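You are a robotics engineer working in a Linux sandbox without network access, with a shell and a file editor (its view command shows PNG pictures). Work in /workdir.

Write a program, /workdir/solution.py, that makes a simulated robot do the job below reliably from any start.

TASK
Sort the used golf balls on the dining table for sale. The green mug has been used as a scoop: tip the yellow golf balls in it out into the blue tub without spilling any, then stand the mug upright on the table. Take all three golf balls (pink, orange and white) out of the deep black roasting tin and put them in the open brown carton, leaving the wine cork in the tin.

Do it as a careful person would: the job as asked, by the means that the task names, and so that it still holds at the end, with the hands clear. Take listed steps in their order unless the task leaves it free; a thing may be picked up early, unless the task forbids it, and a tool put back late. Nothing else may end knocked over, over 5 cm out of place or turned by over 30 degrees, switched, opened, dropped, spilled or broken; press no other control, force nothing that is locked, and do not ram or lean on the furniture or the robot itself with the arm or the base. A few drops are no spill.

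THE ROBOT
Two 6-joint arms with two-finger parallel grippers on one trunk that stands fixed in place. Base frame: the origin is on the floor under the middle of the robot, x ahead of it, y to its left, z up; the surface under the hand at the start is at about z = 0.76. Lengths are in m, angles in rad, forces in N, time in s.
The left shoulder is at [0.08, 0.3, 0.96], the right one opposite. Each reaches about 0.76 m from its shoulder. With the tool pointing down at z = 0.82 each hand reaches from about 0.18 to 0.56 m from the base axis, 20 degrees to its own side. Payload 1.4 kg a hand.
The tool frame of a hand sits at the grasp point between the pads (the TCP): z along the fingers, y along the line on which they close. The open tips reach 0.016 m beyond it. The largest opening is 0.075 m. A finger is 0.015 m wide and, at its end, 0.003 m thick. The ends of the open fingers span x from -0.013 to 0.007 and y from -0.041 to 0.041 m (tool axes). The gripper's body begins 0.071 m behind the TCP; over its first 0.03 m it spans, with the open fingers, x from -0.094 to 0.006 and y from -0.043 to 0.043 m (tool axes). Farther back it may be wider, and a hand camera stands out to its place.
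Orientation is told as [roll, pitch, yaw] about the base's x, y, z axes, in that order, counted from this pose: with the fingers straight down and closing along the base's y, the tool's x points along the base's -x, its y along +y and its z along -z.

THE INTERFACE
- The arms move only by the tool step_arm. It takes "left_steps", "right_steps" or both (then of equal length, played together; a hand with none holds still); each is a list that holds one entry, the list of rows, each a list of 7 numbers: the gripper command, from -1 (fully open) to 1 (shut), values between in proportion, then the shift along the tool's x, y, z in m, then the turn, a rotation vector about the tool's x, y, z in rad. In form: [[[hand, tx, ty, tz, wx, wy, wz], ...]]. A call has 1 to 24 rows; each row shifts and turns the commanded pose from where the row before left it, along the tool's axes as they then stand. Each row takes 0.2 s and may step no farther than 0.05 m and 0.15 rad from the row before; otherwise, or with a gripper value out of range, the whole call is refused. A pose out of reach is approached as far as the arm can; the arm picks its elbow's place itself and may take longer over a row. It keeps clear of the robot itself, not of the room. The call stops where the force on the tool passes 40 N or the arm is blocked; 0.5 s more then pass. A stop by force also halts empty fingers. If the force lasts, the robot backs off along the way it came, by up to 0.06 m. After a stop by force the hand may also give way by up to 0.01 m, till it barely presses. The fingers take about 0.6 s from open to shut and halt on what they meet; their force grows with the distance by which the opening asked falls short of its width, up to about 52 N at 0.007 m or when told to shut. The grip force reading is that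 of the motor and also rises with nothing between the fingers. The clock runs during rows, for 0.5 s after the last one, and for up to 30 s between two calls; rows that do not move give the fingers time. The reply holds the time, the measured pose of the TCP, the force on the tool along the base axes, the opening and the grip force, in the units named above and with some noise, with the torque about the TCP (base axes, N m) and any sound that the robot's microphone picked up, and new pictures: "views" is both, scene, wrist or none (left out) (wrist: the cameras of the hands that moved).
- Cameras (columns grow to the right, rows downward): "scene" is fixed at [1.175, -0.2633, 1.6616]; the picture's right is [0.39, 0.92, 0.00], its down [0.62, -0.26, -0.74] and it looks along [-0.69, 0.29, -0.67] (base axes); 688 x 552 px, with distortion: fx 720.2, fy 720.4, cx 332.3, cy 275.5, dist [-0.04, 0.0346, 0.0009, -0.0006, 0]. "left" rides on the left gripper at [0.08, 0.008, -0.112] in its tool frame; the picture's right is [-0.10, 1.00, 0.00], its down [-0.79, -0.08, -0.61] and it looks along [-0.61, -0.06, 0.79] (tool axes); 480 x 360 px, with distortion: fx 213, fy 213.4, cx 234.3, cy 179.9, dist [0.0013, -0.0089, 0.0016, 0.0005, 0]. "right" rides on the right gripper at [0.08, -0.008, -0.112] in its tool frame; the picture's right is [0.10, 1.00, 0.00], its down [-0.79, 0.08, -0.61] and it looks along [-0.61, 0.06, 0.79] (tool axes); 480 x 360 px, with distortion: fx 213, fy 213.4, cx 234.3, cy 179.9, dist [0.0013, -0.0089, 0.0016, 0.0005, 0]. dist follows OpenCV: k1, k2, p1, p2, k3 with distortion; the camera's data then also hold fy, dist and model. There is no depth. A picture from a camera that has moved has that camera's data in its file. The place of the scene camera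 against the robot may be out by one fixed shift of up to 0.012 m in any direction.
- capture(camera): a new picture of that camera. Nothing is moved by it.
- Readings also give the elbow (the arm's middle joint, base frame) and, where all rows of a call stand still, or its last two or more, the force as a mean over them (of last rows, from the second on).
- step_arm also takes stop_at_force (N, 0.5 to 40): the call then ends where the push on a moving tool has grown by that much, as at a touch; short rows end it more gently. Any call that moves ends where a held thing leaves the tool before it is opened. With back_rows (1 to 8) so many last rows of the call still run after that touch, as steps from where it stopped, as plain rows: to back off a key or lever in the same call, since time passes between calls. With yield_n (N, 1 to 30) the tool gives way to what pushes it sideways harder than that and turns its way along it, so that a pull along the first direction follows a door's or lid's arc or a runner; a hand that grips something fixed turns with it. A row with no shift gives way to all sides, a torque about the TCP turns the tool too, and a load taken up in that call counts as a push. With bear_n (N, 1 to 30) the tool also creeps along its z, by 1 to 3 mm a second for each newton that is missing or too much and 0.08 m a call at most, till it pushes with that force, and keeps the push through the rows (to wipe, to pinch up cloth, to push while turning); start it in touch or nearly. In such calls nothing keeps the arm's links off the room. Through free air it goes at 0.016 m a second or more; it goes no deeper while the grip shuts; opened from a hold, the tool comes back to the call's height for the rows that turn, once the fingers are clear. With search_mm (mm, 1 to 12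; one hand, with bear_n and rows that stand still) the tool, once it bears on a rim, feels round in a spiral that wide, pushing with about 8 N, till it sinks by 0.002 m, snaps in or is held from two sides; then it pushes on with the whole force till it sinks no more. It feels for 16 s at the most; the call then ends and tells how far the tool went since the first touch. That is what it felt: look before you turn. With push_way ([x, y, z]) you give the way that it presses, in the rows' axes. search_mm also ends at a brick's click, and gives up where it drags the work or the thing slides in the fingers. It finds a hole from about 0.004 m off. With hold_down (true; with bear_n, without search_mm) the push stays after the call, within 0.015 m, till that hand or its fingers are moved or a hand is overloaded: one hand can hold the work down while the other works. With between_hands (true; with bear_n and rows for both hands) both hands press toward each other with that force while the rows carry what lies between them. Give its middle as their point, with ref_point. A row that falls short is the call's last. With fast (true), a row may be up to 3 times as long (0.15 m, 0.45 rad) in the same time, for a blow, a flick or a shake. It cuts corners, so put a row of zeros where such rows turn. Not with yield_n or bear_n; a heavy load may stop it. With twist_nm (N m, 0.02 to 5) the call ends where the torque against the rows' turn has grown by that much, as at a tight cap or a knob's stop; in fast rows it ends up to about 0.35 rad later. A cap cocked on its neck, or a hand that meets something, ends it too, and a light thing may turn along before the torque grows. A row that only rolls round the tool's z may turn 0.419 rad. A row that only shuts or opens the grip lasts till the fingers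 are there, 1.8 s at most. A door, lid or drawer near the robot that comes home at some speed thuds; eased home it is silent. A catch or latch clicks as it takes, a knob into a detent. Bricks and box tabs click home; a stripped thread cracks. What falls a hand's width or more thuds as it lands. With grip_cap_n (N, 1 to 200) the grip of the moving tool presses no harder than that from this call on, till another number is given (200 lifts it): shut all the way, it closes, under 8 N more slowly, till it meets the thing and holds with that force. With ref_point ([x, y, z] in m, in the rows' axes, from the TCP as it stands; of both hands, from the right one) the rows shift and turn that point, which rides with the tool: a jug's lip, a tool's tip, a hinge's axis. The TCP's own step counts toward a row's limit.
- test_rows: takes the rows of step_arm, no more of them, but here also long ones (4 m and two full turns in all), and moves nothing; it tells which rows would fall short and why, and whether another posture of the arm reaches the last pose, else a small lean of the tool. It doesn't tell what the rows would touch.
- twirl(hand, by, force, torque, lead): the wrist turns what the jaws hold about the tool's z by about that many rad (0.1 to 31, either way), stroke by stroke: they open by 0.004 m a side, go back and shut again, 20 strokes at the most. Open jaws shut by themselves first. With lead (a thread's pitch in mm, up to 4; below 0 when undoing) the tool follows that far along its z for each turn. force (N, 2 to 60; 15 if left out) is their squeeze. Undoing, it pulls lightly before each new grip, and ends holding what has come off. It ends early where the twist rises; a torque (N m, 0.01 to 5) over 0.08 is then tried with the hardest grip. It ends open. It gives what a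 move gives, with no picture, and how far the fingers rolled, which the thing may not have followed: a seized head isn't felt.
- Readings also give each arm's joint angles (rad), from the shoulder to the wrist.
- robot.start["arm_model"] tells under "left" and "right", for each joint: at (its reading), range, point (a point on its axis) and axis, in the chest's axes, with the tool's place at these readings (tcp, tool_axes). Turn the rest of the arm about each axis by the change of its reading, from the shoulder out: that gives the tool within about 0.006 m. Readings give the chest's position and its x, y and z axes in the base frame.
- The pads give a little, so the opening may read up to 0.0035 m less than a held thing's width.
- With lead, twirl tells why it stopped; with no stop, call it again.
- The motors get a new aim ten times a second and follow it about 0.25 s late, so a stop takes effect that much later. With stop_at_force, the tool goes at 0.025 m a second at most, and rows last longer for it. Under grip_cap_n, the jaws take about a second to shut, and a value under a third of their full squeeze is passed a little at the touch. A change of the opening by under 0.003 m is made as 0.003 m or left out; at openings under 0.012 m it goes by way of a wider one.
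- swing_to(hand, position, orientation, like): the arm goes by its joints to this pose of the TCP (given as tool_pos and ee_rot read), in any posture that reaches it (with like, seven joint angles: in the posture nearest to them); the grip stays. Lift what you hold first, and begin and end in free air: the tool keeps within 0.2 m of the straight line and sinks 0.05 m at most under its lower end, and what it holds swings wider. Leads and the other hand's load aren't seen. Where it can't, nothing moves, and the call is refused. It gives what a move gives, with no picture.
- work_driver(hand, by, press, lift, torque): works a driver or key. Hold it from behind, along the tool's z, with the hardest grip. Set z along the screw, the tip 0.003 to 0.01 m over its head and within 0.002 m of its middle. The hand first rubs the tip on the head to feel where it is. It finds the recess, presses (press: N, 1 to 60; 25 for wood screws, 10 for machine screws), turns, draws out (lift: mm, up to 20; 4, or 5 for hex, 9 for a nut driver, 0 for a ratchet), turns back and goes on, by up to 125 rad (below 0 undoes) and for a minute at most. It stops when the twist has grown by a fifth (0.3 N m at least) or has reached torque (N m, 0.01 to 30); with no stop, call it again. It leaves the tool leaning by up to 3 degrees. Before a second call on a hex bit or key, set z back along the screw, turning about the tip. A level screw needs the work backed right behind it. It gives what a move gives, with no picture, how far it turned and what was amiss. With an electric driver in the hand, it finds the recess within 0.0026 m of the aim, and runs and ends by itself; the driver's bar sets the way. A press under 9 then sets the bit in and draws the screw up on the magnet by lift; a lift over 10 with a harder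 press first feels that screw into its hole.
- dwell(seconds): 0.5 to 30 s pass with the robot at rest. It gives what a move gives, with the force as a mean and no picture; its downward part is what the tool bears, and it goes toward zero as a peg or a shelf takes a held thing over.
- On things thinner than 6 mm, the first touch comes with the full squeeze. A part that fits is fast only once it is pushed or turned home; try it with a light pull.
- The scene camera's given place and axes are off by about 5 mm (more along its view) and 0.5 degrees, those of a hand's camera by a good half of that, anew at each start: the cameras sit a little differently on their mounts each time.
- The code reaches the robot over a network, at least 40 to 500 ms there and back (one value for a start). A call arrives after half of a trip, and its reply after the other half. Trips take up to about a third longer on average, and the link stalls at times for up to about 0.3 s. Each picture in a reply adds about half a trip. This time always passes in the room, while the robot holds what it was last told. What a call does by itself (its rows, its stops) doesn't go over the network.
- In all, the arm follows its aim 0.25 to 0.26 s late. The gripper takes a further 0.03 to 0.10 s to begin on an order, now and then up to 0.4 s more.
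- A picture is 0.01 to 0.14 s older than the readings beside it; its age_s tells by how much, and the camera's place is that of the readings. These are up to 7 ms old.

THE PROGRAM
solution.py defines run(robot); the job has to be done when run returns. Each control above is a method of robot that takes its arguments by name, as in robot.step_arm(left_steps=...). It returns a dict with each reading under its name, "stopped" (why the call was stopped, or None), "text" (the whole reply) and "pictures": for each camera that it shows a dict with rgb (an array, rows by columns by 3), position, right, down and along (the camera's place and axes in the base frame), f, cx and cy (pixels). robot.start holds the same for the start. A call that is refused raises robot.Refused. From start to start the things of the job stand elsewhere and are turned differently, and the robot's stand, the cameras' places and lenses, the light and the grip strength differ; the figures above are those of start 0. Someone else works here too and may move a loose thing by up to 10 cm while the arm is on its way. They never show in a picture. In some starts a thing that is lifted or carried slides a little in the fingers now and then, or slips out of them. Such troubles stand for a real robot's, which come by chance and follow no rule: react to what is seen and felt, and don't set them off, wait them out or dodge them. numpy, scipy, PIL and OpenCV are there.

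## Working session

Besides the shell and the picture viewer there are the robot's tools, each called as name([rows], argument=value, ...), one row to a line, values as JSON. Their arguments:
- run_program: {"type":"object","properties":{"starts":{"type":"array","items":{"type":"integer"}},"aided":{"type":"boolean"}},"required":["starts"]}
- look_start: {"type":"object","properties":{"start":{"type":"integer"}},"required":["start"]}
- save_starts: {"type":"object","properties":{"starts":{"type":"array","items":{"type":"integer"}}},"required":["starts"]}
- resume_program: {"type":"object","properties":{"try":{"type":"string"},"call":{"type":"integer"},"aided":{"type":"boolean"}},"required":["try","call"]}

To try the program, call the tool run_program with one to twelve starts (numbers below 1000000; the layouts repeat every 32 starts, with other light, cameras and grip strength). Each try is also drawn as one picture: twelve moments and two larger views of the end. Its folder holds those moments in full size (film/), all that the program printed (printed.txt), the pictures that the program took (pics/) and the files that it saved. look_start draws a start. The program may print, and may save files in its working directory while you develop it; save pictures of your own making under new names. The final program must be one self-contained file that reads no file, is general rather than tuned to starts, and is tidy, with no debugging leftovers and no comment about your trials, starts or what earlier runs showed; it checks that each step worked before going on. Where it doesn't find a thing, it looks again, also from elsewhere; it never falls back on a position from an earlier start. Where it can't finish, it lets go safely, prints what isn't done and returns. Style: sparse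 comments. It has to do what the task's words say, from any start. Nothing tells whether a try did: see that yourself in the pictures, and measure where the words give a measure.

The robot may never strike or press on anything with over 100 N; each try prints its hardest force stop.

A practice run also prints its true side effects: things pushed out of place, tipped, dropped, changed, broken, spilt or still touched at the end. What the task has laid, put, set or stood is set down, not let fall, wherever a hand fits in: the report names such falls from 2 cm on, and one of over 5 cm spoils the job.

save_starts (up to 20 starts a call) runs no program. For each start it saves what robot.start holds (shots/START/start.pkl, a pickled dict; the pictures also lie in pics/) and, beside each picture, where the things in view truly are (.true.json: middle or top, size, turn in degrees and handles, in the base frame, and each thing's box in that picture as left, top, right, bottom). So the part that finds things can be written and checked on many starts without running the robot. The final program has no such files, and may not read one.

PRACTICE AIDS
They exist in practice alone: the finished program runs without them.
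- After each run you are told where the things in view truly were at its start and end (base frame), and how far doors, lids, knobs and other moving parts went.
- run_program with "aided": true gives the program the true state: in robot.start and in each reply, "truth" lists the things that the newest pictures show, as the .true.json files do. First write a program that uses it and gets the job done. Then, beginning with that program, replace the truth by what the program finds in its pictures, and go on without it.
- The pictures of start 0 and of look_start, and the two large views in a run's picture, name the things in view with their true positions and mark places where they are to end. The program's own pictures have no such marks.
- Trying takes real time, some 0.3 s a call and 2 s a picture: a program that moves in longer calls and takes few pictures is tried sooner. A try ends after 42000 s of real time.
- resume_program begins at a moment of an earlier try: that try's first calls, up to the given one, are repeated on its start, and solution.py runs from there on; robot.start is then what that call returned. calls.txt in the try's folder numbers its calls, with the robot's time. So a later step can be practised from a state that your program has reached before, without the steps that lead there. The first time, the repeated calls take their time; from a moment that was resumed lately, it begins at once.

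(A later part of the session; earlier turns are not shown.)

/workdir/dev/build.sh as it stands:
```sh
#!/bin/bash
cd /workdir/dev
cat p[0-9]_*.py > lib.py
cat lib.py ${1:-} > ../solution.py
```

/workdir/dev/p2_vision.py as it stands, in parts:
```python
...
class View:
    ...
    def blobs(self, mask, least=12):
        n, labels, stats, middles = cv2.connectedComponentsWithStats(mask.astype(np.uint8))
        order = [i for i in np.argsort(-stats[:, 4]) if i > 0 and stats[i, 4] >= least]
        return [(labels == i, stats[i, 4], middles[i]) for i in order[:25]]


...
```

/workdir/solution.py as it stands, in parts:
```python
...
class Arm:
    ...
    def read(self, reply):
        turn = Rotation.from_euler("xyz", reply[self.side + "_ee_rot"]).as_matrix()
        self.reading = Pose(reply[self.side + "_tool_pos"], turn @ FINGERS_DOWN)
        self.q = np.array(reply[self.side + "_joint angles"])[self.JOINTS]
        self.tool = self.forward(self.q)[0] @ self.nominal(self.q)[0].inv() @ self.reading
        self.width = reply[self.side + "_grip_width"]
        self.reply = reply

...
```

```bash
cd /workdir/dev && cat p4_arm.py p5_plan.py
```

```text
# ---------------------------------------------------------------- arms

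class Trouble(Exception):
    """A step did not work out."""


class Lost(Exception):
    """A thing is nowhere to be seen."""


class Arm:
    JOINTS = [0, 1, 3, 4, 5, 6]
    STIFFNESS = np.array([80.0, 80.0, 80.0, 10.0, 10.0, 10.0])  # N m per rad
    FRICTION = rad([0.15, 0.55, 0.5, 0.25, 0.25, 0.25])  # by how much a moving joint trails
    SPREAD = np.array([0.06] * 6 + [0.003] * 3 + [0.02] * 2)  # of the joints' zeros, the tool's and the base's places

    def __init__(self, robot, side):
        self.robot, self.side, self.sign = robot, side, 1 if side == "left" else -1
        model, chest = robot.start["arm_model"][side], np.array(robot.start["chest position"])
        self.q0 = np.array(model["at"])[self.JOINTS]
        self.low, self.high = np.array(model["range"])[self.JOINTS].T
        self.low[2] = 0.45  # the elbow stays bent
        self.points = np.array(model["point"])[self.JOINTS] + chest
        self.axes = unit(np.array(model["axis"])[self.JOINTS])
        self.tool0 = Pose(model["tcp"] + chest, Rotation.from_matrix(np.array(model["tool_axes"]).T).as_matrix())
        self.errors, self.marks = np.zeros(11), []
        self.read(robot.start)
        self.aim, self.goal = self.reading, self.tool
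        self.goal_q, self.sense, self.bias = self.q, np.zeros(6), np.zeros(6)
        self.load, self.load_at = 0.0, np.zeros(3)
        self.grip = -1.0
        self.camera_shifts = [camera_shift(View(robot.start["pictures"][side]), self.reading, self.width)]

    def read(self, reply):
        turn = Rotation.from_euler("xyz", reply[self.side + "_ee_rot"]).as_matrix()
        self.reading = Pose(reply[self.side + "_tool_pos"], turn @ FINGERS_DOWN)
        self.q = np.array(reply[self.side + "_joint angles"])[self.JOINTS]
        self.tool = self.forward(self.q)[0] @ self.nominal(self.q)[0].inv() @ self.reading
        self.width = reply[self.side + "_grip_width"]
        self.reply = reply

    def nominal(self, q):
        """The tool's pose and the joints' points and axes, as the motors have them."""
        link, points, axes = Pose(np.zeros(3), np.eye(3)), [], []
        for point, axis, angle in zip(self.points, self.axes, q - self.q0):
            points.append(link @ point)
            axes.append(link.R @ axis)
            turn = rot(axis * angle)
            link = link @ Pose(point - turn @ point, turn)
        return link @ self.tool0, np.array(points), np.array(axes)

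    def forward(self, q, errors=None):
        """The same in the scene camera's frame, corrected by what has been learnt."""
        errors = self.errors if errors is None else errors
        tool, points, axes = self.nominal(q + errors[:6])
        shift = np.r_[errors[9:], 0.0]
        return Pose(tool @ errors[6:9] + shift, tool.R), points + shift, axes

    def learn(self, correction, around):
        """Calibrates the arm from a correction of its present pose, measured on things round a point."""
        known = around + np.vstack([ring(0.15, 0.0, 3), 0.1 * UP])
        self.marks.append((self.q, (correction @ self.forward(self.q)[0]).inv() @ known, known))

        def misses(errors):
            rows = [errors / self.SPREAD, (self.forward(self.q0, errors * (np.arange(11) < 9))[0].p - self.tool0.p) / 0.004]
            rows += [(self.forward(q, errors)[0] @ seen - known).ravel() / 0.003 for q, seen, known in self.marks]
            return np.concatenate(rows)

        self.errors = least_squares(misses, self.errors, x_scale=self.SPREAD, loss="soft_l1", f_scale=2).x
        self.goal = self.forward(self.goal_q)[0]
        self.read(self.reply)

    def solve(self, pose, q=None, roughly=False):
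        """The posture for a pose, or None; roughly, the tool may lean off by up to 0.3 rad to get there."""
        q, weight = self.q0 if q is None else q, 0.03 if roughly else 0.3
        for _ in range(30):
            tool, points, axes = self.forward(q)
            error = np.r_[pose.p - tool.p, weight * cv2.Rodrigues(pose.R @ tool.R.T)[0].ravel()]
            if np.linalg.norm(error) < 1e-4:
                return q
            J = np.vstack([np.cross(axes, tool.p - points).T, weight * axes.T])
            if roughly:
                pull = J.T @ error
                J = J * ~((q <= self.low) & (pull < 0) | (q >= self.high) & (pull > 0))
            step = np.linalg.solve(J.T @ J + 1e-4 * np.eye(6), J.T @ error)
            q = np.clip(q + step * min(1.0, 0.5 / np.abs(step).max()), self.low, self.high)
        length, angle = self.forward(q)[0].gap(pose)
        return q if roughly and length < 0.006 and angle < 0.3 else None

    def slacks(self, poses):
        """How far the joints stay from their ends along a path, in rad; -1 from where it is out of reach."""
        q, slacks = None, np.full(len(poses), -1.0)
        for i, pose in enumerate(poses):
            q = self.solve(pose, q)
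            if q is None:
                break
            slacks[i] = min((q - self.low).min(), (self.high - q).min())
        return slacks

    def reaches(self, poses, slack=0.12):
        return self.slacks(poses).min() >= slack

    def hulls(self):
        """Convex bodies round the links and the hand."""
        joints = self.forward(self.q)[1]
        cube = np.array([[x, y, z] for x in (-1, 1) for y in (-1, 1) for z in (-1, 1)]) * 0.04
        ends = [*joints[1:], self.tool @ [-0.044, 0, -0.08]]
        links = [np.vstack([a + cube, b + cube]) for a, b in zip(ends, ends[1:])]
        return [*links, self.tool @ hand_points(self.width)]

    def toward(self, point):
        return bearing(np.asarray(point) - self.points[0])

    def command_for(self, q):
        """The pose to ask for so that the soft joints, with their load and friction, come to q."""
        tool, points, axes = self.forward(q)
        sag = np.cross(axes, tool @ self.load_at - points) @ (-self.load * UP) / self.STIFFNESS
        return self.nominal(np.clip(q + self.FRICTION * self.sense + self.bias - sag, self.low, self.high))[0]

    def settle(self):
        """Commands the present pose outright, since rows only ever step on from the pose last commanded."""
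        self.goal, self.goal_q, self.sense, self.bias = self.tool, self.q, np.zeros(6), np.zeros(6)
        aim = self.command_for(self.q)
        angles = Rotation.from_matrix(aim.R @ FINGERS_DOWN).as_euler("xyz")
        try:
            self.read(self.robot.swing_to(hand=self.side, position=aim.p.tolist(), orientation=angles.tolist(),
                                          like=list(self.reply[self.side + "_joint angles"])))
            self.aim = self.reading if self.reply["stopped"] else aim
        except self.robot.Refused:
            self.aim = self.reading

    def send(self, aims, rest, **options):
        rows, last = [], self.aim
        for aim in aims:
            length, angle = last.gap(aim)
            n = int(max(np.ceil(length / 0.048), np.ceil(angle / 0.145), 1))
            for i in range(n):
                step = last.toward(aim, i / n).inv() @ last.toward(aim, (i + 1) / n)
                rows.append([float(v) for v in (self.grip, *step.p, *rotvec(step.R))])
            last = aim
        rows += [[self.grip] + [0.0] * 6] * rest
        for i in range(0, len(rows), 24):
            self.read(self.robot.step_arm(**{self.side + "_steps": [rows[i:i + 24]]}, **options))
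            why = self.reply["stopped"] or ("out of reach" in self.reply["text"] and "a row was out of reach")
            if why:
                self.settle()
                raise Trouble(f"the {self.side} arm's move ended early: {why}")
        self.aim = last

    def move(self, *poses, pace=0.035, turn=0.11, rest=1, **options):
        """Goes through the poses in straight lines."""
        postures, last = [self.goal_q], self.goal
        for pose in poses:
            length, angle = last.gap(pose)
            n = int(max(np.ceil(length / pace), np.ceil(angle / turn), 1))
            for i in range(1, n + 1):
                q = self.solve(last.toward(pose, i / n), postures[-1])
                postures.append(self.solve(last.toward(pose, i / n), postures[-1], True) if q is None else q)
                if postures[-1] is None:
                    raise Trouble(f"a pose is out of the {self.side} arm's reach")
            last = pose
        aims = []
        for before, q in zip(postures, postures[1:]):
            self.sense = np.clip(self.sense + (q - before) / 0.002, -1, 1)
            aims.append(self.command_for(q))
        self.goal, self.goal_q = last, postures[-1]
        self.send(aims, rest, **options)

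    def trim(self, within=0.002, tries=3):
        """Corrects what the joints still trail behind the goal."""
        for _ in range(tries):
            length, angle = self.tool.gap(self.goal)
            reached = self.solve(self.tool, self.goal_q)
            if reached is None or (length < within and angle < 10 * within):
                break
            error = self.goal_q - reached
            error[np.abs(error) < 0.0015] = 0.0
            self.sense = np.where(error == 0, self.sense, np.sign(error))
            self.bias = np.clip(self.bias + 0.8 * error, -3 * self.FRICTION - 0.02, 3 * self.FRICTION + 0.02)
            self.send([self.command_for(self.goal_q)], 1)

    def lift(self, height, pace):
        """Rises straight up, without the trim, which may have come from pressing on something."""
        self.bias = np.zeros(6)
        self.move(self.goal.shifted(height * UP), pace=pace)

    def bear(self, load, at=None, rows=3):
        """Takes up or hands over a load, in N, without moving."""
        self.load_at = self.load_at if at is None else np.array(at, float)
        aims = []
        for self.load in np.linspace(self.load, load, rows + 1)[1:]:
            aims.append(self.command_for(self.goal_q))
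        self.send(aims, 0)

    def set_jaws(self, opening, rest=3, **options):
        self.grip = float(np.clip(1 - 2 * opening / OPENING, -1, 1))
        self.send([], rest, **options)

    def holds_mug(self):
        return self.grip > 0.9 and 0.0025 < self.width < 0.015

    def holds_ball(self):
        return self.grip > 0.9 and 0.034 < self.width < 0.047

    def look(self, load=None):
        picture = self.robot.capture(camera=self.side)["pictures"][self.side]
        if len(self.camera_shifts) < 3:
            self.camera_shifts.append(camera_shift(View(picture), self.reading, self.width))
        eye = picture["position"] + self.reading.R @ np.median(self.camera_shifts, axis=0)
        view = View(dict(picture, position=eye), self.reading, self.width)
        view = view.moved(self.tool @ self.reading.inv(), 0.015 if self.marks else 0.05)
        return view if load is None else view.without(self.tool @ load)


# ---------------------------------------------------------------- planning

def hand_points(opening):
    """Points on the fingers, the gripper's body, its camera and the wrist, in the tool frame."""
    fingers = [(x, side * (opening / 2 + y), 0.016 - back)
               for back in np.linspace(0, 0.076, 11)
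               for x in np.linspace(0.007, -0.013 - 1.07 * back, 3 + int(back / 0.012))
               for y in (0.0, 0.003 + 0.33 * back) for side in (-1, 1)]
    body = [(x, y, z) for x in np.linspace(-0.094, 0.006, 6) for y in np.linspace(-0.05, 0.05, 6) for z in (-0.065, -0.1)]
    camera = CAMERA + [(x, y, z) for x in (-0.014, 0.014) for y in (-0.022, 0, 0.022) for z in (-0.014, 0.014)]
    stalk = np.linspace(CAMERA, [-0.01, 0, -0.17], 6)
    wrist = np.vstack([ring(0.04, z, 8) for z in (-0.14, -0.2)]) + [-0.044, 0, 0]
    return np.vstack([fingers, body, camera, stalk, wrist])


class Obstacle:
    """A rounded rectangle drawn up from the table, filled or as a thin wall."""

    def __init__(self, box, pose, hollow=False):
        self.box, self.inverse, self.hollow = box, pose.inv(), hollow
        self.top = pose.p[2] + box[2]

    def outside(self, points):
        e = np.abs((self.inverse @ points)[..., :2]) - np.array(self.box[:2]) / 2 + self.box[3]
        return np.linalg.norm(np.maximum(e, 0), axis=-1) + np.minimum(e.max(-1), 0) - self.box[3]

    def across(self, points):
        outside = self.outside(points)
        return np.maximum(np.abs(outside + 0.0015) - 0.0015 if self.hollow else outside, 0)


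def post(p, radius, height):
    return Obstacle((2 * radius, 2 * radius, height, radius), standing(p[0], p[1], 0.0))


def gaps(obstacles, points):
    return np.min([np.hypot(o.across(points), np.maximum(points[..., 2] - o.top, 0)) for o in obstacles], axis=0)


def rise_needed(obstacles, floor, points, margin):
    """By how much the points must rise to clear everything by the margin; below zero if they may sink."""
    rise = floor + margin - points[:, 2].min()
    for o in obstacles:
        across = o.across(points)
        near = across < margin
        if near.any():
            rise = max(rise, (o.top + np.sqrt(margin ** 2 - across[near] ** 2) - points[near, 2]).max())
    return rise


def route(start, goal, body, obstacles, floor, margin):
    """The straight way between two poses, raised wherever the body needs it."""
    length, angle = start.gap(goal)
    path = [start.toward(goal, t) for t in np.linspace(0, 1, int(max(length / 0.03, angle / 0.11)) + 2)]
    heights = [pose.p[2] + max(rise_needed(obstacles, floor, pose @ body, margin), 0) for pose in path]
    heights = ndimage.maximum_filter1d(heights, 3, mode="nearest")
    return [Pose([*pose.p[:2], z], pose.R) for pose, z in zip(path, heights)] + [goal]


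def viewpoint(arm, target, distance, yaw=None, leans=(5, 15, 25, 35, 45, 55)):
    """A pose from which the hand's camera sees the target clear of the fingers, as steeply as the arm can."""
    yaw = arm.toward(target) if yaw is None else yaw
    for lean in rad(leans):
        for turn in rad([0, 15, -15]):
            R = hand_axes(yaw + turn, lean)
            pose = Pose(target - R @ (CAMERA + distance * unit(np.array([-0.3, 0, 1]))), R)
            if arm.reaches([pose], 0.15):
                return pose
    raise Trouble(f"the {arm.side} hand cannot look there")


def plan_ball(arm, spots, obstacles, opening, enough, axes=None):
    """The tool pose with the most room that has the ball at one of the spots, given with their costs."""
    closing = np.linspace(-0.5, 0.5, 24)[:, None] * [0, opening, 0]
    hand = np.vstack([hand_points(opening), closing]) - BALL_IN_TOOL
    sight = np.linspace(0.2, 1, 20)[:, None] * (CAMERA - BALL_IN_TOOL)
    costs, places = map(np.array, zip(*spots))
    facing = arm.toward(places[0])
    ways = [(0.0, axes)] if axes is not None else [
        (0.002 * abs(turn) + 0.015 * (lean - 0.3) ** 2, hand_axes(facing + turn, lean))
        for turn in rad(np.arange(-90, 91, 15)) for lean in rad([0, 10, 20, 30, 37, 44, 50])]
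    options = []
    for awkward, R in ways:
        if arm.reaches([Pose(places.mean(0) - R @ BALL_IN_TOOL + dz * UP, R) for dz in (0.07, 0.0)], 0.01):
            points = hand @ R.T
            room = gaps(obstacles, places[:, None] + points[points[:, 2] < 0.1])
            blind = len(spots) == 1 and gaps(obstacles, places[0] + sight @ R.T).min() < 0.008
            total = costs + awkward + 0.004 * blind + 0.0002 * (room < 0.004).sum(1) - np.minimum(room.min(1), enough)
            options += [(cost, gap, Pose(place - R @ BALL_IN_TOOL, R)) for cost, gap, place in zip(total, room.min(1), places)]
    for _, gap, pose in sorted(options, key=lambda o: o[0])[:400]:
        if arm.reaches([pose.shifted(0.07 * UP), pose], 0.12 if axes is None else 0.02):
            return pose, gap
    raise Trouble(f"the {arm.side} hand cannot reach the spot")


def plan_put(arm, box, place, others, obstacles, filling, axes=None):
    """The pose at which to let a ball go in a box; while that is filling, at its far side, to leave room for more."""
    side = np.sign(heading(arm.toward(place.p)) @ place.R[:, 1])
    seats = [place @ [end * (box[0] / 2 - 0.045), side * (box[1] / 2 - 0.031), 0] for end in (-1, 1)]
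    spots = []
    for x, y, drop in itertools.product(np.linspace(-1, 1, 13) * (box[0] / 2 - 0.032),
                                        np.linspace(-1, 1, 7) * (box[1] / 2 - 0.031), (0.002, 0.008)):
        p = place @ [x, y, BALL_R + 0.002 + drop]
        room = min([Obstacle(box, place, True).across(p) - BALL_R, *[apart(p, q) - 2 * BALL_R + 0.004 for q in others]])
        astray = 0.8 * min(apart(p, seat) for seat in seats) if filling else 0.01 * apart(p, place.p)
        spots.append((0.3 * drop - 1.5 * min(room, 0.006) + astray, p))
    obstacles = obstacles + [post(p, 0.012, 2 * BALL_R) for p in others]
    return plan_ball(arm, sorted(spots, key=lambda s: s[0])[:50], obstacles, RELEASE, 0.008, axes)[0]


def rim_grip(side):
    """The tool's pose in the mug's frame with one finger inside the wall and one outside, side from the handle."""
    return Pose((MUG_R - 0.0035) * heading(side) + PINCH_Z * UP, hand_axes(side + np.pi / 2, rad(47)))


def plan_grip(arm, mug, shunned, obstacles):
    """The grip that keeps off the shunned sides and leaves the handle out of the way of the pour."""
    options = []
    for side in rad(np.arange(55, 311, 5)):
        poses = [(mug @ rim_grip(side)).shifted(dz * UP) for dz in (0.07, 0.0)]
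        slack = min(*arm.slacks(poses), 0.3)
        if slack > 0.1:
            room = min(gaps(obstacles, poses[1] @ hand_points(PINCH_OPENING)).min(), 0.015)
            crowding = sum(max(rad(65) - abs(wrap(side - other)), 0) for other in shunned)
            options.append((5 * crowding + abs(side - rad(149)) - slack - 300 * room, side))
    if not options:
        raise Trouble("the mug is out of reach")
    return rim_grip(min(options)[1])


def pouring_pose(aim, way, spout, tilt, short):
    """The mug tilted toward the heading way, over the spot of its rim that lies spout from the handle's opposite."""
    R = rot(tilt * heading(way + np.pi / 2)) @ about_z(way - spout + np.pi)
    lip = np.array([-MUG_R * np.cos(spout), -MUG_R * np.sin(spout), MUG_H])
    return Pose(aim - short * heading(way) - R @ lip, R)


def pour_poses(arm, tub, manner, held, obstacles, margin=0.012):
    """The mug's poses through a pour, each as low as the mug and the hand may go."""
    swing, skew, nearer = manner
    facing = arm.toward(tub.p)
    aim, spout = tub.p - nearer * heading(facing), bearing(held.inv().p) - skew
    body = np.vstack([mug_points(), held.inv() @ hand_points(0.009)])
    poses = [pouring_pose(aim, facing + rad(60) + swing * min(tilt / 68, 1), spout, rad(tilt), short) for tilt, short in POUR]
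    return [pose.shifted(UP * rise_needed(obstacles, tub.p[2] + 0.008, pose @ body, margin)) for pose in poses]


def plan_pour(arm, tub, held, obstacles):
    """The manner in which the arm can pour from the least height.

    That is: how far the mug swings round the tub as it tilts, by how much the lip is off the grip's opposite,
    and how much nearer to the arm than the tub's middle it aims.
    """
    for nearer in (0.0, 0.012, 0.024):
        options = []
        for swing, skew in itertools.product(rad(np.arange(0, 61, 10)), rad([15, 25, 35, 45, 55])):
            poses = pour_poses(arm, tub, (swing, skew, nearer), held, obstacles)
            slacks = arm.slacks([pose @ held.inv() for pose in poses])
            if min(slacks[:-1]) > 0.2 - 6 * nearer:
                height = np.mean([pose.p[2] for pose in poses[6:9]])
                ease = 0.1 * min(*slacks[:-1], 0.3) + 0.008 * (slacks[-1] > 0.08)
                options.append((height - ease + 0.004 * swing + 0.01 * skew, swing, skew, nearer))
        if options:
            return min(options)[1:]
    raise Trouble("the tub is out of reach")


def plan_stand(arm, spot, held, obstacles):
    """The free pose nearest to spot in which the mug can be let go."""
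    body = np.vstack([held.inv() @ hand_points(PINCH_OPENING), mug_points()])
    shifts = sorted(itertools.product(np.arange(-3, 4) * 0.02, np.arange(-6, 5) * 0.02), key=lambda d: np.hypot(2 * d[0], d[1]))
    for shift, turn in itertools.product(shifts, rad([0, -20, 20, -40, 40])):
        pose = spot.shifted([*shift, 0]) @ standing(0, 0, turn, 0)
        if gaps(obstacles, pose @ body).min() > 0.008 and arm.reaches([pose.shifted(dz * UP) @ held.inv() for dz in (0.06, 0)], 0.05):
            return pose
    return spot
```

```bash
cd /workdir/dev && cat p6_task.py
```

```text
# ---------------------------------------------------------------- the job

FINDERS = {"mug": find_mug, "tub": find_tub, "carton": find_carton, "tin": find_tin}
BOXES = {"tub": TUB, "carton": CARTON, "tin": TIN}


class Places(dict):
    def __missing__(self, name):
        raise Lost(f"the {name} is not to be found")


class Job:
    def __init__(self, robot):
        self.robot = robot
        self.left, self.right = Arm(robot, "left"), Arm(robot, "right")
        self.places, self.cork, self.stretch = Places(), None, 1.0
        self.balls = {colour: [] for colour in HOMES}
        self.strangers = {colour: [] for colour in HOMES}  # lookalikes that are no part of the job
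        self.held, self.held_width = None, 0.0  # the mug in the right tool's frame, and the opening with it
        self.mug_spot, self.pour_path, self.tipped = None, [], False
        self.blocked = []  # the sides of the mug at which a finger did not go in

    # ---- knowing where things are

    def overview(self, picture=None):
        view = View(picture or self.robot.capture(camera="scene")["pictures"]["scene"])
        view.eye = MIDDLE + (view.eye - MIDDLE) / self.stretch
        view = view.without(*self.left.hulls(), *self.right.hulls())
        return view if self.held is None else view.without(self.right.tool @ self.held @ mug_points())

    def survey(self, view, names=FINDERS):
        """Notes the places of the things that a picture shows, and returns their names."""
        found = []
        for name in names:
            if name == "mug" and self.held is not None:
                continue
            old = self.places.get(name)
            sighting = old and best_of([fit_again(view, name, old)], 0.58, 0.4)
            if not sighting or sighting.met < 0.78:
                other = FINDERS[name](view, old and old.p)
                sighting = other if other and (not sighting or other.met > sighting.met + 0.1) else sighting
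            if sighting:
                self.places[name] = sighting.pose
                found.append(name)
        return found

    def place(self, name):
        if name not in self.places:
            arm = self.left if name == "tin" else self.right
            self.park(self.other(arm))
            self.inspect(arm, name, 0.36)
        return self.places[name]

    def holder(self, p):
        """The name of the vessel in which a point lies, or None."""
        if "mug" in self.places and self.held is None and apart(p, self.places["mug"].p) < MUG_R:
            return "mug"
        return next((n for n, box in BOXES.items() if n in self.places and Obstacle(box, self.places[n]).outside(p) < 0), None)

    def inside(self, view, box):
        return view.within(self.places[box] @ outline(BOXES[box], BOXES[box][2], 0.002))

    def note_balls(self, view, box, colours=SALE):
        """Notes the balls in a box, and returns the colours that the picture shows."""
        view, found = self.inside(view, box), []
        for colour in colours:
            there = [p for p in find_balls(view, colour, self.places[box].p) if self.holder(p) == box]
            if there:
                self.balls[colour] = there if colour == "yellow" else there[:1]
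                found.append(colour)
        return found

    def strays(self, view, colour, doubt=0.25):
        """The balls of a colour that lie loose on the table round their box and weren't there before."""
        home = self.places.get(HOMES[colour])
        return [p for p in find_balls(view, colour, home and home.p, 0.42, doubt)
                if self.holder(p) is None and all(apart(p, q) > 0.045 for q in self.strangers[colour])]

    def calibrate(self, arm, name):
        """Matches the hand's view of the things to the scene camera's, from above them all and from close to one."""
        middle, thing = MIDDLE + [0, 0.1 * arm.sign, 0], self.place(name).p + 0.04 * UP
        self.park(self.other(arm))
        for target, distance, yaw in [(middle, 0.42, -0.1 * arm.sign), (thing, 0.28, None), (thing, 0.36, None), (middle, 0.36, None)]:
            self.travel(arm, viewpoint(arm, target, distance, yaw))
            close, far = arm.look(), self.overview()
            self.survey(far)
            if "tin" in self.places:
                self.note_balls(far, "tin")
            balls = [("ball", Pose(p, np.eye(3))) for colour in SALE for p in self.balls[colour]]
            correction = locate(close, [*self.places.items(), *balls])
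            if correction:
                arm.learn(correction, target)
                close = close.moved(arm.tool @ close.tool.inv(), 0.015)
                self.survey(close, [name])
            for colour, view in itertools.product(SALE if self.tipped else HOMES, (close, far)):
                self.strangers[colour] += self.strays(view, colour, 0.35)
            if len(arm.marks) == 2:
                return

    def obstacles(self, hollow=(), *but):
        """All that is known to stand on the table, but for the mug or balls at the given places."""
        found = [Obstacle(box, self.places[n], n in hollow) for n, box in BOXES.items() if n in self.places]
        mug = self.places.get("mug")
        if mug and self.held is None and not any(mug is p for p in but):
            found += [post(mug.p, MUG_R, MUG_H), post(mug @ [MUG_R + 0.02, 0, 0], 0.02, MUG_H)]
        if self.cork is not None:
            found.append(post(self.cork, CORK_R, CORK_H))
        balls = [p for places in self.balls.values() for p in places if not any(p is q for q in but)]
        return found + [post(p, BALL_R, 2 * BALL_R + 0.003) for p in balls]

    def sweep(self, arm):
        return [MIDDLE + [-0.02, arm.sign * y, 0] for y in (0.3, 0.1, -0.1)]

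    def inspect(self, arm, name, distance, load=None):
        """Looks at a thing from close by; where it isn't found there, looks for it from elsewhere."""
        sweep = self.sweep(arm)
        for _ in range(6):
            known = name in self.places
            target = self.places[name].p if known else sweep[0]
            self.travel(arm, viewpoint(arm, target + 0.04 * UP, distance if known else 0.36), load)
            view = arm.look(load)
            if self.survey(view, [name]):
                if known and apart(self.places[name].p, target) < 0.04:
                    return view
                continue
            self.places.pop(name, None)
            self.survey(self.overview(), [name])
            if not known or (name in self.places and apart(self.places[name].p, target) < 0.02):
                sweep, distance = sweep[1:] + sweep[:1], distance + 0.04
        raise Lost(f"the {name} is not to be found")

    # ---- moving

    def travel(self, arm, goal, load=None, rest=2):
        """Takes the hand to a pose, over whatever stands on the table."""
        body = hand_points(arm.width) if load is None else np.vstack([hand_points(arm.width), load])
        floor = TABLE + (MUG_H if load is None else TUB[2])
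        arm.move(*route(arm.goal, goal, body, self.obstacles(), floor, 0.028), rest=rest)

    def park(self, arm):
        spot = np.array([0.29, arm.sign * 0.4, 0.96])
        if np.linalg.norm(arm.goal.p - spot) > 0.03:
            self.travel(arm, Pose(spot, hand_axes(arm.toward(spot), 0.0)))

    def lower(self, arm, load):
        """Brings a load straight down onto what is below it."""
        body = arm.goal @ np.vstack([load, hand_points(arm.width)])
        arm.move(arm.goal.shifted(min(rise_needed(self.obstacles(BOXES), TABLE, body, 0.002), 0) * UP), pace=0.008)

    def withdraw(self):
        for arm in (self.left, self.right):
            if arm.holds_ball():
                self.lower(arm, ball_points(BALL_IN_TOOL))
                self.leave_ball(arm)
            elif self.held is not None and arm is self.right:
                self.free_mug_hand()
            self.park(arm)

    # ---- the mug

    def take_mug(self, ball_side):
        arm, mug = self.right, self.places["mug"]
        grip = plan_grip(arm, mug, [ball_side, *self.blocked[-1:]], self.obstacles((), mug))
        above = grip.shifted(0.05 * UP)
        arm.set_jaws(PINCH_OPENING, 0)
        self.travel(arm, mug @ above, rest=1)
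        for _ in range(3):
            arm.trim()
            sighting = fit_standing(arm.look(), "mug", mug, 0.01)
            off, mug = apart(sighting.pose.p, mug.p), sighting.pose
            if sighting.met < 0.55 or off > 0.02:
                raise Trouble("the mug is not where it was")
            if off < 0.005:
                break
            arm.move(mug @ above, pace=0.012)
        self.places["mug"] = mug
        arm.move(mug @ grip.shifted(0.04 * UP), mug @ grip.shifted(-PINCH_PUSH * UP), pace=0.01)
        held, met = mug_in_hand(arm.look(), arm.tool.inv() @ mug)
        if met < 0.6 or apart(held.inv().p, grip.p) > 0.012:
            raise Trouble("the mug is not where it was")
        if held.inv().p[2] > PINCH_TOP:
            self.blocked.append(bearing(grip.p))
            raise Trouble("the finger does not go into the mug")
        self.mug_spot = self.mug_spot or Pose((arm.tool @ held).p, sighting.apparent.R)
        arm.set_jaws(0.0, 5, grip_cap_n=200)
        arm.move(arm.tool, rest=0)
        if not arm.holds_mug():
            raise Trouble("the mug's wall is not between the fingers")
        self.held = held
        arm.bear(4.0, held @ MUG_MIDDLE)
        arm.move(arm.goal.shifted(0.022 * UP), pace=0.006)

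    def leave_mug(self):
        arm = self.right
        self.held, self.pour_path, arm.load = None, [], 0.0
        arm.set_jaws(PINCH_OPENING, 4)
        arm.lift(0.06, 0.012)

    def check_mug(self):
        """Measures how the mug sits in the hand."""
        arm = self.right
        if not arm.holds_mug():
            raise Trouble("the mug has left the hand")
        held, met = mug_in_hand(arm.look(), self.held)
        self.held_width = arm.width
        if met > 0.6:
            self.held, arm.load_at = held, held @ MUG_MIDDLE

    def check_tub(self):
        if not tub_stays(self.overview(), self.places["tub"]):
            raise Trouble("the tub is not where it was")

    def carry_mug(self, *poses, **options):
        self.right.move(*[pose @ self.held.inv() for pose in poses], **options)
        if abs(self.right.width - self.held_width) > 0.0008:
            self.check_mug()

    def carry_upright(self, goal):
        body = np.vstack([mug_points(), self.held.inv() @ hand_points(self.right.width)])
        self.carry_mug(*route(self.right.goal @ self.held, goal, body, self.obstacles(), TABLE + 0.008, 0.012), pace=0.02, turn=0.08)

    def pour(self):
        arm = self.right

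        def manner():
            return plan_pour(arm, self.places["tub"], self.held, self.obstacles(["tub"]))

        def path(how, margin):
            return pour_poses(arm, self.places["tub"], how, self.held, self.obstacles(["tub"]), margin)

        self.check_mug()
        self.carry_upright(path(manner(), 0.012)[0])
        self.check_tub()
        self.check_mug()
        if self.held.inv().p[2] > PINCH_TOP:
            raise Trouble("the mug has slid too far down")
        how = manner()
        self.pour_path = path(how, 0.016)
        self.carry_mug(*self.pour_path[:5], pace=0.015, turn=0.07)
        arm.trim(0.003, 2)
        self.check_mug()
        self.check_tub()
        self.pour_path, self.tipped = path(how, 0.014), True
        *slow, steep, steepest = self.pour_path[5:]
        for pose in slow:
            self.carry_mug(pose, pace=0.01, turn=0.03, rest=2)
        arm.load = 3.1
        ends = [steep, steepest] if arm.reaches([pose @ self.held.inv() for pose in self.pour_path], 0.05) else [steep]
        self.carry_mug(*ends, pace=0.01, turn=0.05, rest=5)

    def stand_mug(self):
        arm = self.right
        if self.pour_path:
            upright = (arm.goal @ self.held).R[2, 2]
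            back = [pose.shifted(0.006 * UP) for pose in self.pour_path[::-1] if pose.R[2, 2] > upright]
            self.carry_mug((arm.goal @ self.held).shifted(0.006 * UP), *back, pace=0.025, turn=0.1)
            self.pour_path = []
        self.survey(self.overview(), BOXES)
        self.check_mug()
        self.carry_upright(plan_stand(arm, self.mug_spot, self.held, self.obstacles()).shifted(0.018 * UP))
        self.check_mug()
        spot = plan_stand(arm, self.mug_spot, self.held, self.obstacles())
        arm.move(spot.shifted(0.005 * UP) @ self.held.inv(), pace=0.006)
        arm.bear(0.0)
        arm.move(spot.shifted(-0.002 * UP) @ self.held.inv(), pace=0.004)
        self.places["mug"] = standing(*spot.p[:2], spot.yaw)
        self.leave_mug()

    def free_mug_hand(self):
        arm = self.right
        for _ in range(3):
            try:
                if self.held is not None and arm.holds_mug():
                    return self.stand_mug()
            except Trouble as trouble:
                print(trouble)
        if self.held is not None and arm.holds_mug():
            self.lower(arm, self.held @ mug_points())
        if self.held is not None or arm.goal.p[2] < TABLE + 0.14:
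            self.leave_mug()

    def empty_mug(self):
        arm, troubled = self.right, False
        self.calibrate(arm, "tub")
        for tries_left in range(6, -1, -1):
            try:
                if troubled:
                    self.free_mug_hand()
                    self.inspect(arm, "tub", 0.3)
                troubled = False
                arm.set_jaws(OPENING, 0)
                ball_side = mug_contents(self.inspect(arm, "mug", 0.26), self.places["mug"])
                if self.tipped and ball_side is None:
                    return
                if tries_left:
                    self.take_mug(ball_side or 0.0)
                    self.pour()
                    self.stand_mug()
            except Trouble as trouble:
                print(trouble)
                troubled = True
        raise Trouble("the mug is not seen empty")

    # ---- the balls

    def hover(self, arm, goal, opening):
        arm.set_jaws(opening, 0)
        self.travel(arm, goal.shifted(0.07 * UP), rest=1)
        arm.trim()

    def sight_ball(self, arm, colour, ball, within):
        """A ball's place as the hand sees it from where it is, or None."""
        view, box = arm.look(), self.holder(ball)
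        near = find_balls(self.inside(view, box) if box in BOXES else view, colour, ball, within)
        return near[0] if near else None

    def roll_clear(self, arm, colour, ball):
        """Rolls a ball with the shut fingertips to where there is room to grip it."""
        obstacles = self.obstacles(BOXES, ball)
        way = max(ring(1.0, 0.0, 24), key=lambda way: gaps(obstacles, ball + np.outer([0.015, 0.03, 0.045], way)).sum())
        goal, room = plan_ball(arm, [(0.0, ball + 0.006 * way + 0.028 * UP)], obstacles, 0.0, 0.02)
        if room < 0.002:
            raise Trouble(f"the fingers have no room at the {colour} ball")
        self.hover(arm, goal, 0.0)
        seen = self.sight_ball(arm, colour, ball, 0.025)
        goal = goal if seen is None else goal.shifted(seen - ball)
        stroke = [(0, 0.02), (-0.018, 0.01), (-0.018, 0), (0.035, 0), (0.045, 0.02)]
        arm.move(*[goal.shifted(ahead * way + up * UP) for ahead, up in stroke], pace=0.01, rest=0)
        arm.lift(0.04, 0.02)

    def pick(self, arm, colour, ball):
        for opening, least in [(0.066, 0.006), (0.055, 0.003)]:
            goal, room = plan_ball(arm, [(0.0, ball)], self.obstacles(BOXES, ball), opening, 0.02)
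            if room > least:
                break
        else:
            self.roll_clear(arm, colour, ball)
            raise Trouble(f"the {colour} ball had to be rolled clear")
        self.hover(arm, goal, opening)
        seen = self.sight_ball(arm, colour, ball, 0.025)
        if seen is None:
            raise Trouble(f"the {colour} ball is not where it was")
        for _ in range(2):
            arm.move(Pose(seen - goal.R @ BALL_IN_TOOL, goal.R), pace=0.02)
            arm.trim()
            seen = self.sight_ball(arm, colour, seen, 0.04)
            if seen is None or np.linalg.norm(seen - arm.tool @ BALL_IN_TOOL) < 0.005:
                break
        arm.set_jaws(0.0, 6, grip_cap_n=30)
        if arm.holds_ball():
            self.balls[colour] = [p for p in self.balls[colour] if p is not ball]
            arm.bear(0.45, BALL_IN_TOOL, 1)
            arm.lift(0.02, 0.01)
        if not arm.holds_ball():
            raise Trouble(f"the {colour} ball is not in the hand")

    def put(self, arm, colour, box):
        load = ball_points(BALL_IN_TOOL)
        mates = [c for c in HOMES if HOMES[c] == box and (c != colour or c == "yellow")]

        def plan(axes=None):
            others = [p for c in HOMES for p in self.balls[c] if self.holder(p) == box]
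            filling = box == "carton" and len(others) < 2
            return plan_put(arm, BOXES[box], self.places[box], others, self.obstacles(BOXES, *others), filling, axes)

        for _ in range(3):
            goal = plan()
            self.travel(arm, goal.shifted(0.06 * UP), load, 1)
            arm.trim()
            view = arm.look(load)
            sighting = fit_again(view, box, self.places[box])
            if sighting.met > 0.55 and sighting.seen > 0.3 and apart(sighting.pose.p, self.places[box].p) < 0.025:
                self.places[box] = sighting.pose
                self.note_balls(view, box, mates)
                break
            self.note_balls(self.inspect(arm, box, 0.26, load), box, mates)
        goal = plan(goal.R)
        self.travel(arm, goal.shifted(0.05 * UP), load, 0)
        if not arm.holds_ball():
            raise Trouble(f"the {colour} ball has left the hand")
        arm.move(goal, pace=0.012)
        arm.trim(0.003, 1)
        self.balls[colour].append(goal @ BALL_IN_TOOL)
        self.leave_ball(arm)
        self.note_balls(arm.look(), box, {colour, *mates})

    def leave_ball(self, arm):
        arm.load = 0.0
        arm.set_jaws(max(arm.width, RELEASE), 4)
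        arm.lift(max(TABLE + 0.1 - arm.goal.p[2], 0.0), 0.02)

    def look_into(self, box, colours=SALE):
        """Looks for balls in a box from close by; those that aren't seen there are forgotten."""
        arm = self.right if box in self.places and self.places[box].p[1] < -0.22 else self.left
        self.park(self.other(arm))
        view = self.inspect(arm, box, 0.34 if box == "tin" else 0.24)
        for colour in colours:
            self.balls[colour] = [p for p in self.balls[colour] if self.holder(p) != box]
        if box == "tin":
            self.cork = find_cork(view, self.places["tin"])
        found = self.note_balls(view, box, colours)
        for end in (-0.3, 0.3):
            missing = [colour for colour in colours if colour not in found]
            if missing:
                self.travel(arm, viewpoint(arm, self.places[box] @ [end * BOXES[box][0], 0, 0.03], 0.28))
                found += self.note_balls(arm.look(), box, missing)
        return found

    def other(self, arm):
        return self.right if arm is self.left else self.left

    def seek(self, colour, boxes):
        """The place of a ball in one of these boxes or loose on the table."""
        for box in boxes:
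            if self.look_into(box, [colour]):
                return self.balls[colour][0]
        for arm in (self.left, self.right):
            self.park(self.other(arm))
            for target in self.sweep(arm)[::-1]:
                self.travel(arm, viewpoint(arm, target, 0.36))
                found = self.strays(arm.look(), colour)
                if found:
                    self.balls[colour] = [min(found, key=lambda p: apart(p, target))]
                    return self.balls[colour][0]
        raise Lost(f"the {colour} ball is not to be found")

    def fetch(self, colour, ball):
        """Takes a ball to where it belongs."""
        box = HOMES[colour]
        self.place(box)
        arm = self.left if ball[1] > -0.12 else self.right
        self.park(self.other(arm))
        try:
            self.pick(arm, colour, ball)
            self.put(arm, colour, box)
        except (Trouble, Lost) as trouble:
            print(trouble)
            self.free_ball_hand(arm, colour, [box, self.holder(ball) or "tin"])

    def free_ball_hand(self, arm, colour, boxes):
        for box in boxes:
            try:
                if arm.holds_ball():
                    return self.put(arm, colour, box)
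            except (Trouble, Lost) as trouble:
                print(trouble)
        if arm.holds_ball():
            self.lower(arm, ball_points(BALL_IN_TOOL))
        self.leave_ball(arm)

    def gather_spilt(self):
        """Makes sure that the yellow balls are in the tub."""
        for _ in range(5):
            self.look_into("tub", ["yellow"])
            in_tub = [p for p in self.balls["yellow"] if self.holder(p) == "tub"]
            if len(in_tub) > 1 and not self.strays(self.overview(), "yellow"):
                return
            self.fetch("yellow", self.seek("yellow", ("carton", "tin")))
        raise Trouble("a yellow ball lies outside the tub")

    def move_balls(self):
        tries = {colour: 5 for colour in SALE}
        for _ in range(20):
            to_do = [c for c in SALE if tries[c] and not any(self.holder(p) == "carton" for p in self.balls[c])]
            if not to_do:
                there = self.look_into("carton")
                to_do = [c for c in SALE if c not in there]
                if not any(tries[c] for c in to_do):
                    break
                continue
            colour = to_do[0]
            tries[colour] -= 1
            try:
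                in_tin = colour in self.look_into("tin", to_do)
                ball = self.balls[colour][0] if in_tin else self.seek(colour, ("carton", "tub", "tin"))
                if self.holder(ball) != "carton":
                    self.fetch(colour, ball)
            except Trouble as trouble:
                print(trouble)
            except Lost as lost:
                print(lost)
                tries[colour] = 0
        if to_do:
            raise Trouble("not seen in the carton: " + ", ".join(to_do))

    def find_things(self):
        self.left.settle()
        self.right.settle()
        picture = self.robot.start["pictures"]["scene"]
        self.survey(self.overview(picture))
        self.stretch = stretch(self.overview(picture), self.places)
        if "tin" in self.survey(self.overview(picture)):
            self.note_balls(self.overview(picture), "tin")
        if len(self.places) < len(FINDERS):
            self.withdraw()
            self.survey(self.overview())
        for name in FINDERS:
            self.place(name)

    def change_hands(self):
        self.withdraw()
        self.calibrate(self.left, "carton")


def run(robot):
    job, undone = Job(robot), []
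    for step, name in [(job.find_things, "finding the things"), (job.empty_mug, "emptying the mug and standing it up"),
                       (job.change_hands, "readying the left hand"), (job.gather_spilt, "getting the yellow balls into the tub"),
                       (job.move_balls, "putting the tin's balls in the carton"), (job.withdraw, "taking the hands clear")]:
        try:
            step()
        except (Trouble, Lost, robot.Refused) as trouble:
            undone.append(f"{name} ({trouble})")
    print("Not done: " + "; ".join(undone) if undone else "Done.")
```

```bash
cd /workdir/dev && ./build.sh && python - <<'E'
import ast,collections,re
src=open('/workdir/solution.py').read()
t=ast.parse(src)
uses=collections.Counter()
for n in ast.walk(t):
    if isinstance(n,ast.Name) and isinstance(n.ctx,ast.Load): uses[n.id]+=1
    if isinstance(n,ast.Attribute) and isinstance(n.ctx,ast.Load): uses[n.attr]+=1
for n in ast.walk(t):
    if isinstance(n,(ast.FunctionDef,ast.ClassDef)) and not uses[n.name] and not n.name.startswith('__'): print('unused def',n.name)
    if isinstance(n,ast.Name) and isinstance(n.ctx,ast.Store) and not uses[n.id] and n.id!='_': print('unused name',n.id,n.lineno)
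    if isinstance(n,ast.Attribute) and isinstance(n.ctx,ast.Store) and not uses[n.attr]: print('unused attr',n.attr,n.lineno)
for f in ast.walk(t):
    if isinstance(f,ast.FunctionDef):
        loads={n.id for n in ast.walk(f) if isinstance(n,ast.Name) and isinstance(n.ctx,ast.Load)}
        for a in f.args.args:
            if a.arg not in loads and a.arg not in('self','_'): print('unused arg',f.name,a.arg)
        for n in ast.walk(f):
            if isinstance(n,ast.Name) and isinstance(n.ctx,ast.Store) and n.id not in loads and n.id!='_': print('unused local',f.name,n.id,n.lineno)
print(max(len(l) for l in src.splitlines()), len(src.splitlines()))
print([l.strip() for l in src.splitlines() if re.search(r'open\(|pickle|imwrite|save|truth|time\.',l)])
E
grep -n "#" /workdir/solution.py | cut -c1-170; ls /workdir; ls -d /workdir/runs/032* 2>/dev/null | head -12; df -h /workdir | tail -1
```

```text
unused def run
unused local blobs n 234
139 1652
[]
14:MIDDLE = np.array([0.52, 0.0, TABLE])  # of the part of the table that the hands reach
18:                                                  (67, 71), (60, 77), (52, 79), (43, 76)]])  # its middle line
19:TUB = (0.13, 0.13, 0.045, 0.014)  # length, width, height, corner radius
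24:CAMERA = np.array([0.08, 0.0, -0.112])  # in the tool frame
26:                           (16, 16.5, -62)])  # its outline as the hand's camera sees it
28:PINCH_Z, PINCH_TOP = 0.078, 0.091  # the height of the grip on the mug's wall: aimed at, and at the most
29:PINCH_OPENING, PINCH_PUSH = 0.029, 0.007  # the soft arm is aimed this much lower, to edge past a ball
31:        (101, 0.028), (110, 0.028)]  # tilt in degrees, and how far the lip stays short of the tub's middle
37:# ---------------------------------------------------------------- geometry
138:# ---------------------------------------------------------------- pictures
152:        self.sway = 1e-4 if tool is None else 0.05  # how far the camera may lean unbeknown, in rad
253:         "white": (0.68, 60)}  # least share of the brightness, and least level
408:# ---------------------------------------------------------------- finding things
410:MODELS = {  # each thing's edges, and how they look
747:# ---------------------------------------------------------------- arms
759:    STIFFNESS = np.array([80.0, 80.0, 80.0, 10.0, 10.0, 10.0])  # N m per rad
760:    FRICTION = rad([0.15, 0.55, 0.5, 0.25, 0.25, 0.25])  # by how much a moving joint trails
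761:    SPREAD = np.array([0.06] * 6 + [0.003] * 3 + [0.02] * 2)  # of the joints' zeros, the tool's and the base's places
768:        self.low[2] = 0.45  # the elbow stays bent
961:# ---------------------------------------------------------------- planning
1139:# ---------------------------------------------------------------- the job
1156:        self.strangers = {colour: [] for colour in HOMES}  # lookalikes that are no part of the job
1157:        self.held, self.held_width = None, 0.0  # the mug in the right tool's frame, and the opening with it
1159:        self.blocked = []  # the sides of the mug at which a finger did not go in
1161:    # ---- knowing where things are
1270:    # ---- moving
1297:    # ---- the mug
1442:    # ---- the balls
dev
pics
runs
shots
solution.py
start0
/workdir/runs/032_start2049
/workdir/runs/032_start2054
/workdir/runs/032_start2057
/workdir/runs/032_start2061
/workdir/runs/032_start2064
/workdir/runs/032_start2068
/workdir/runs/032_start2072
/workdir/runs/032_start2073
/workdir/runs/032_start2076
/workdir/runs/032_start2078
/dev/vda        252G  6.7G   75G   9% /
```

```bash
cd /workdir/dev && sed -i 's/n, labels, stats, middles = cv2/_, labels, stats, middles = cv2/' p2_vision.py && ./build.sh && python -c "import ast;ast.parse(open('/workdir/solution.py').read())" && md5sum /workdir/solution.py && ls /workdir/runs/032_start2049 && for d in /workdir/runs/032*; do echo $d; cat $d/printed.txt | head; tail -1 $d/calls.txt | cut -c1-100; done
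```

```text
2f0691ab15f9999a543fd640a346541b  /workdir/solution.py
calls.txt
film
film.png
log.pkl
pics
printed.txt
solution.py
/workdir/runs/032_start2049
Done.
calls 114 real 505 {'swing_to': 4, 'step_arm': 405, 'capture': 63}
113 210.2 s step_arm
/workdir/runs/032_start2054
Done.
calls 114 real 511 {'swing_to': 3, 'step_arm': 403, 'capture': 67}
113 218.1 s step_arm
/workdir/runs/032_start2057
Done.
calls 118 real 488 {'swing_to': 3, 'step_arm': 394, 'capture': 58}
117 206.2 s step_arm
/workdir/runs/032_start2061
Done.
calls 115 real 441 {'swing_to': 4, 'step_arm': 364, 'capture': 45}
114 183.3 s step_arm
/workdir/runs/032_start2064
Done.
calls 119 real 462 {'swing_to': 5, 'step_arm': 380, 'capture': 52}
118 195.8 s step_arm
/workdir/runs/032_start2068
Done.
calls 115 real 513 {'swing_to': 3, 'step_arm': 409, 'capture': 70}
114 217.0 s step_arm
/workdir/runs/032_start2072
Done.
calls 125 real 510 {'swing_to': 3, 'step_arm': 419, 'capture': 55}
124 211.9 s step_arm
/workdir/runs/032_start2073
Done.
calls 114 real 442 {'swing_to': 3, 'step_arm': 365, 'capture': 47}
113 182.0 s step_arm
/workdir/runs/032_start2076
Done.
calls 115 real 493 {'swing_to': 4, 'step_arm': 395, 'capture': 66}
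114 214.1 s step_arm
/workdir/runs/032_start2078
Done.
calls 118 real 498 {'swing_to': 3, 'step_arm': 399, 'capture': 58}
117 207.9 s step_arm
```

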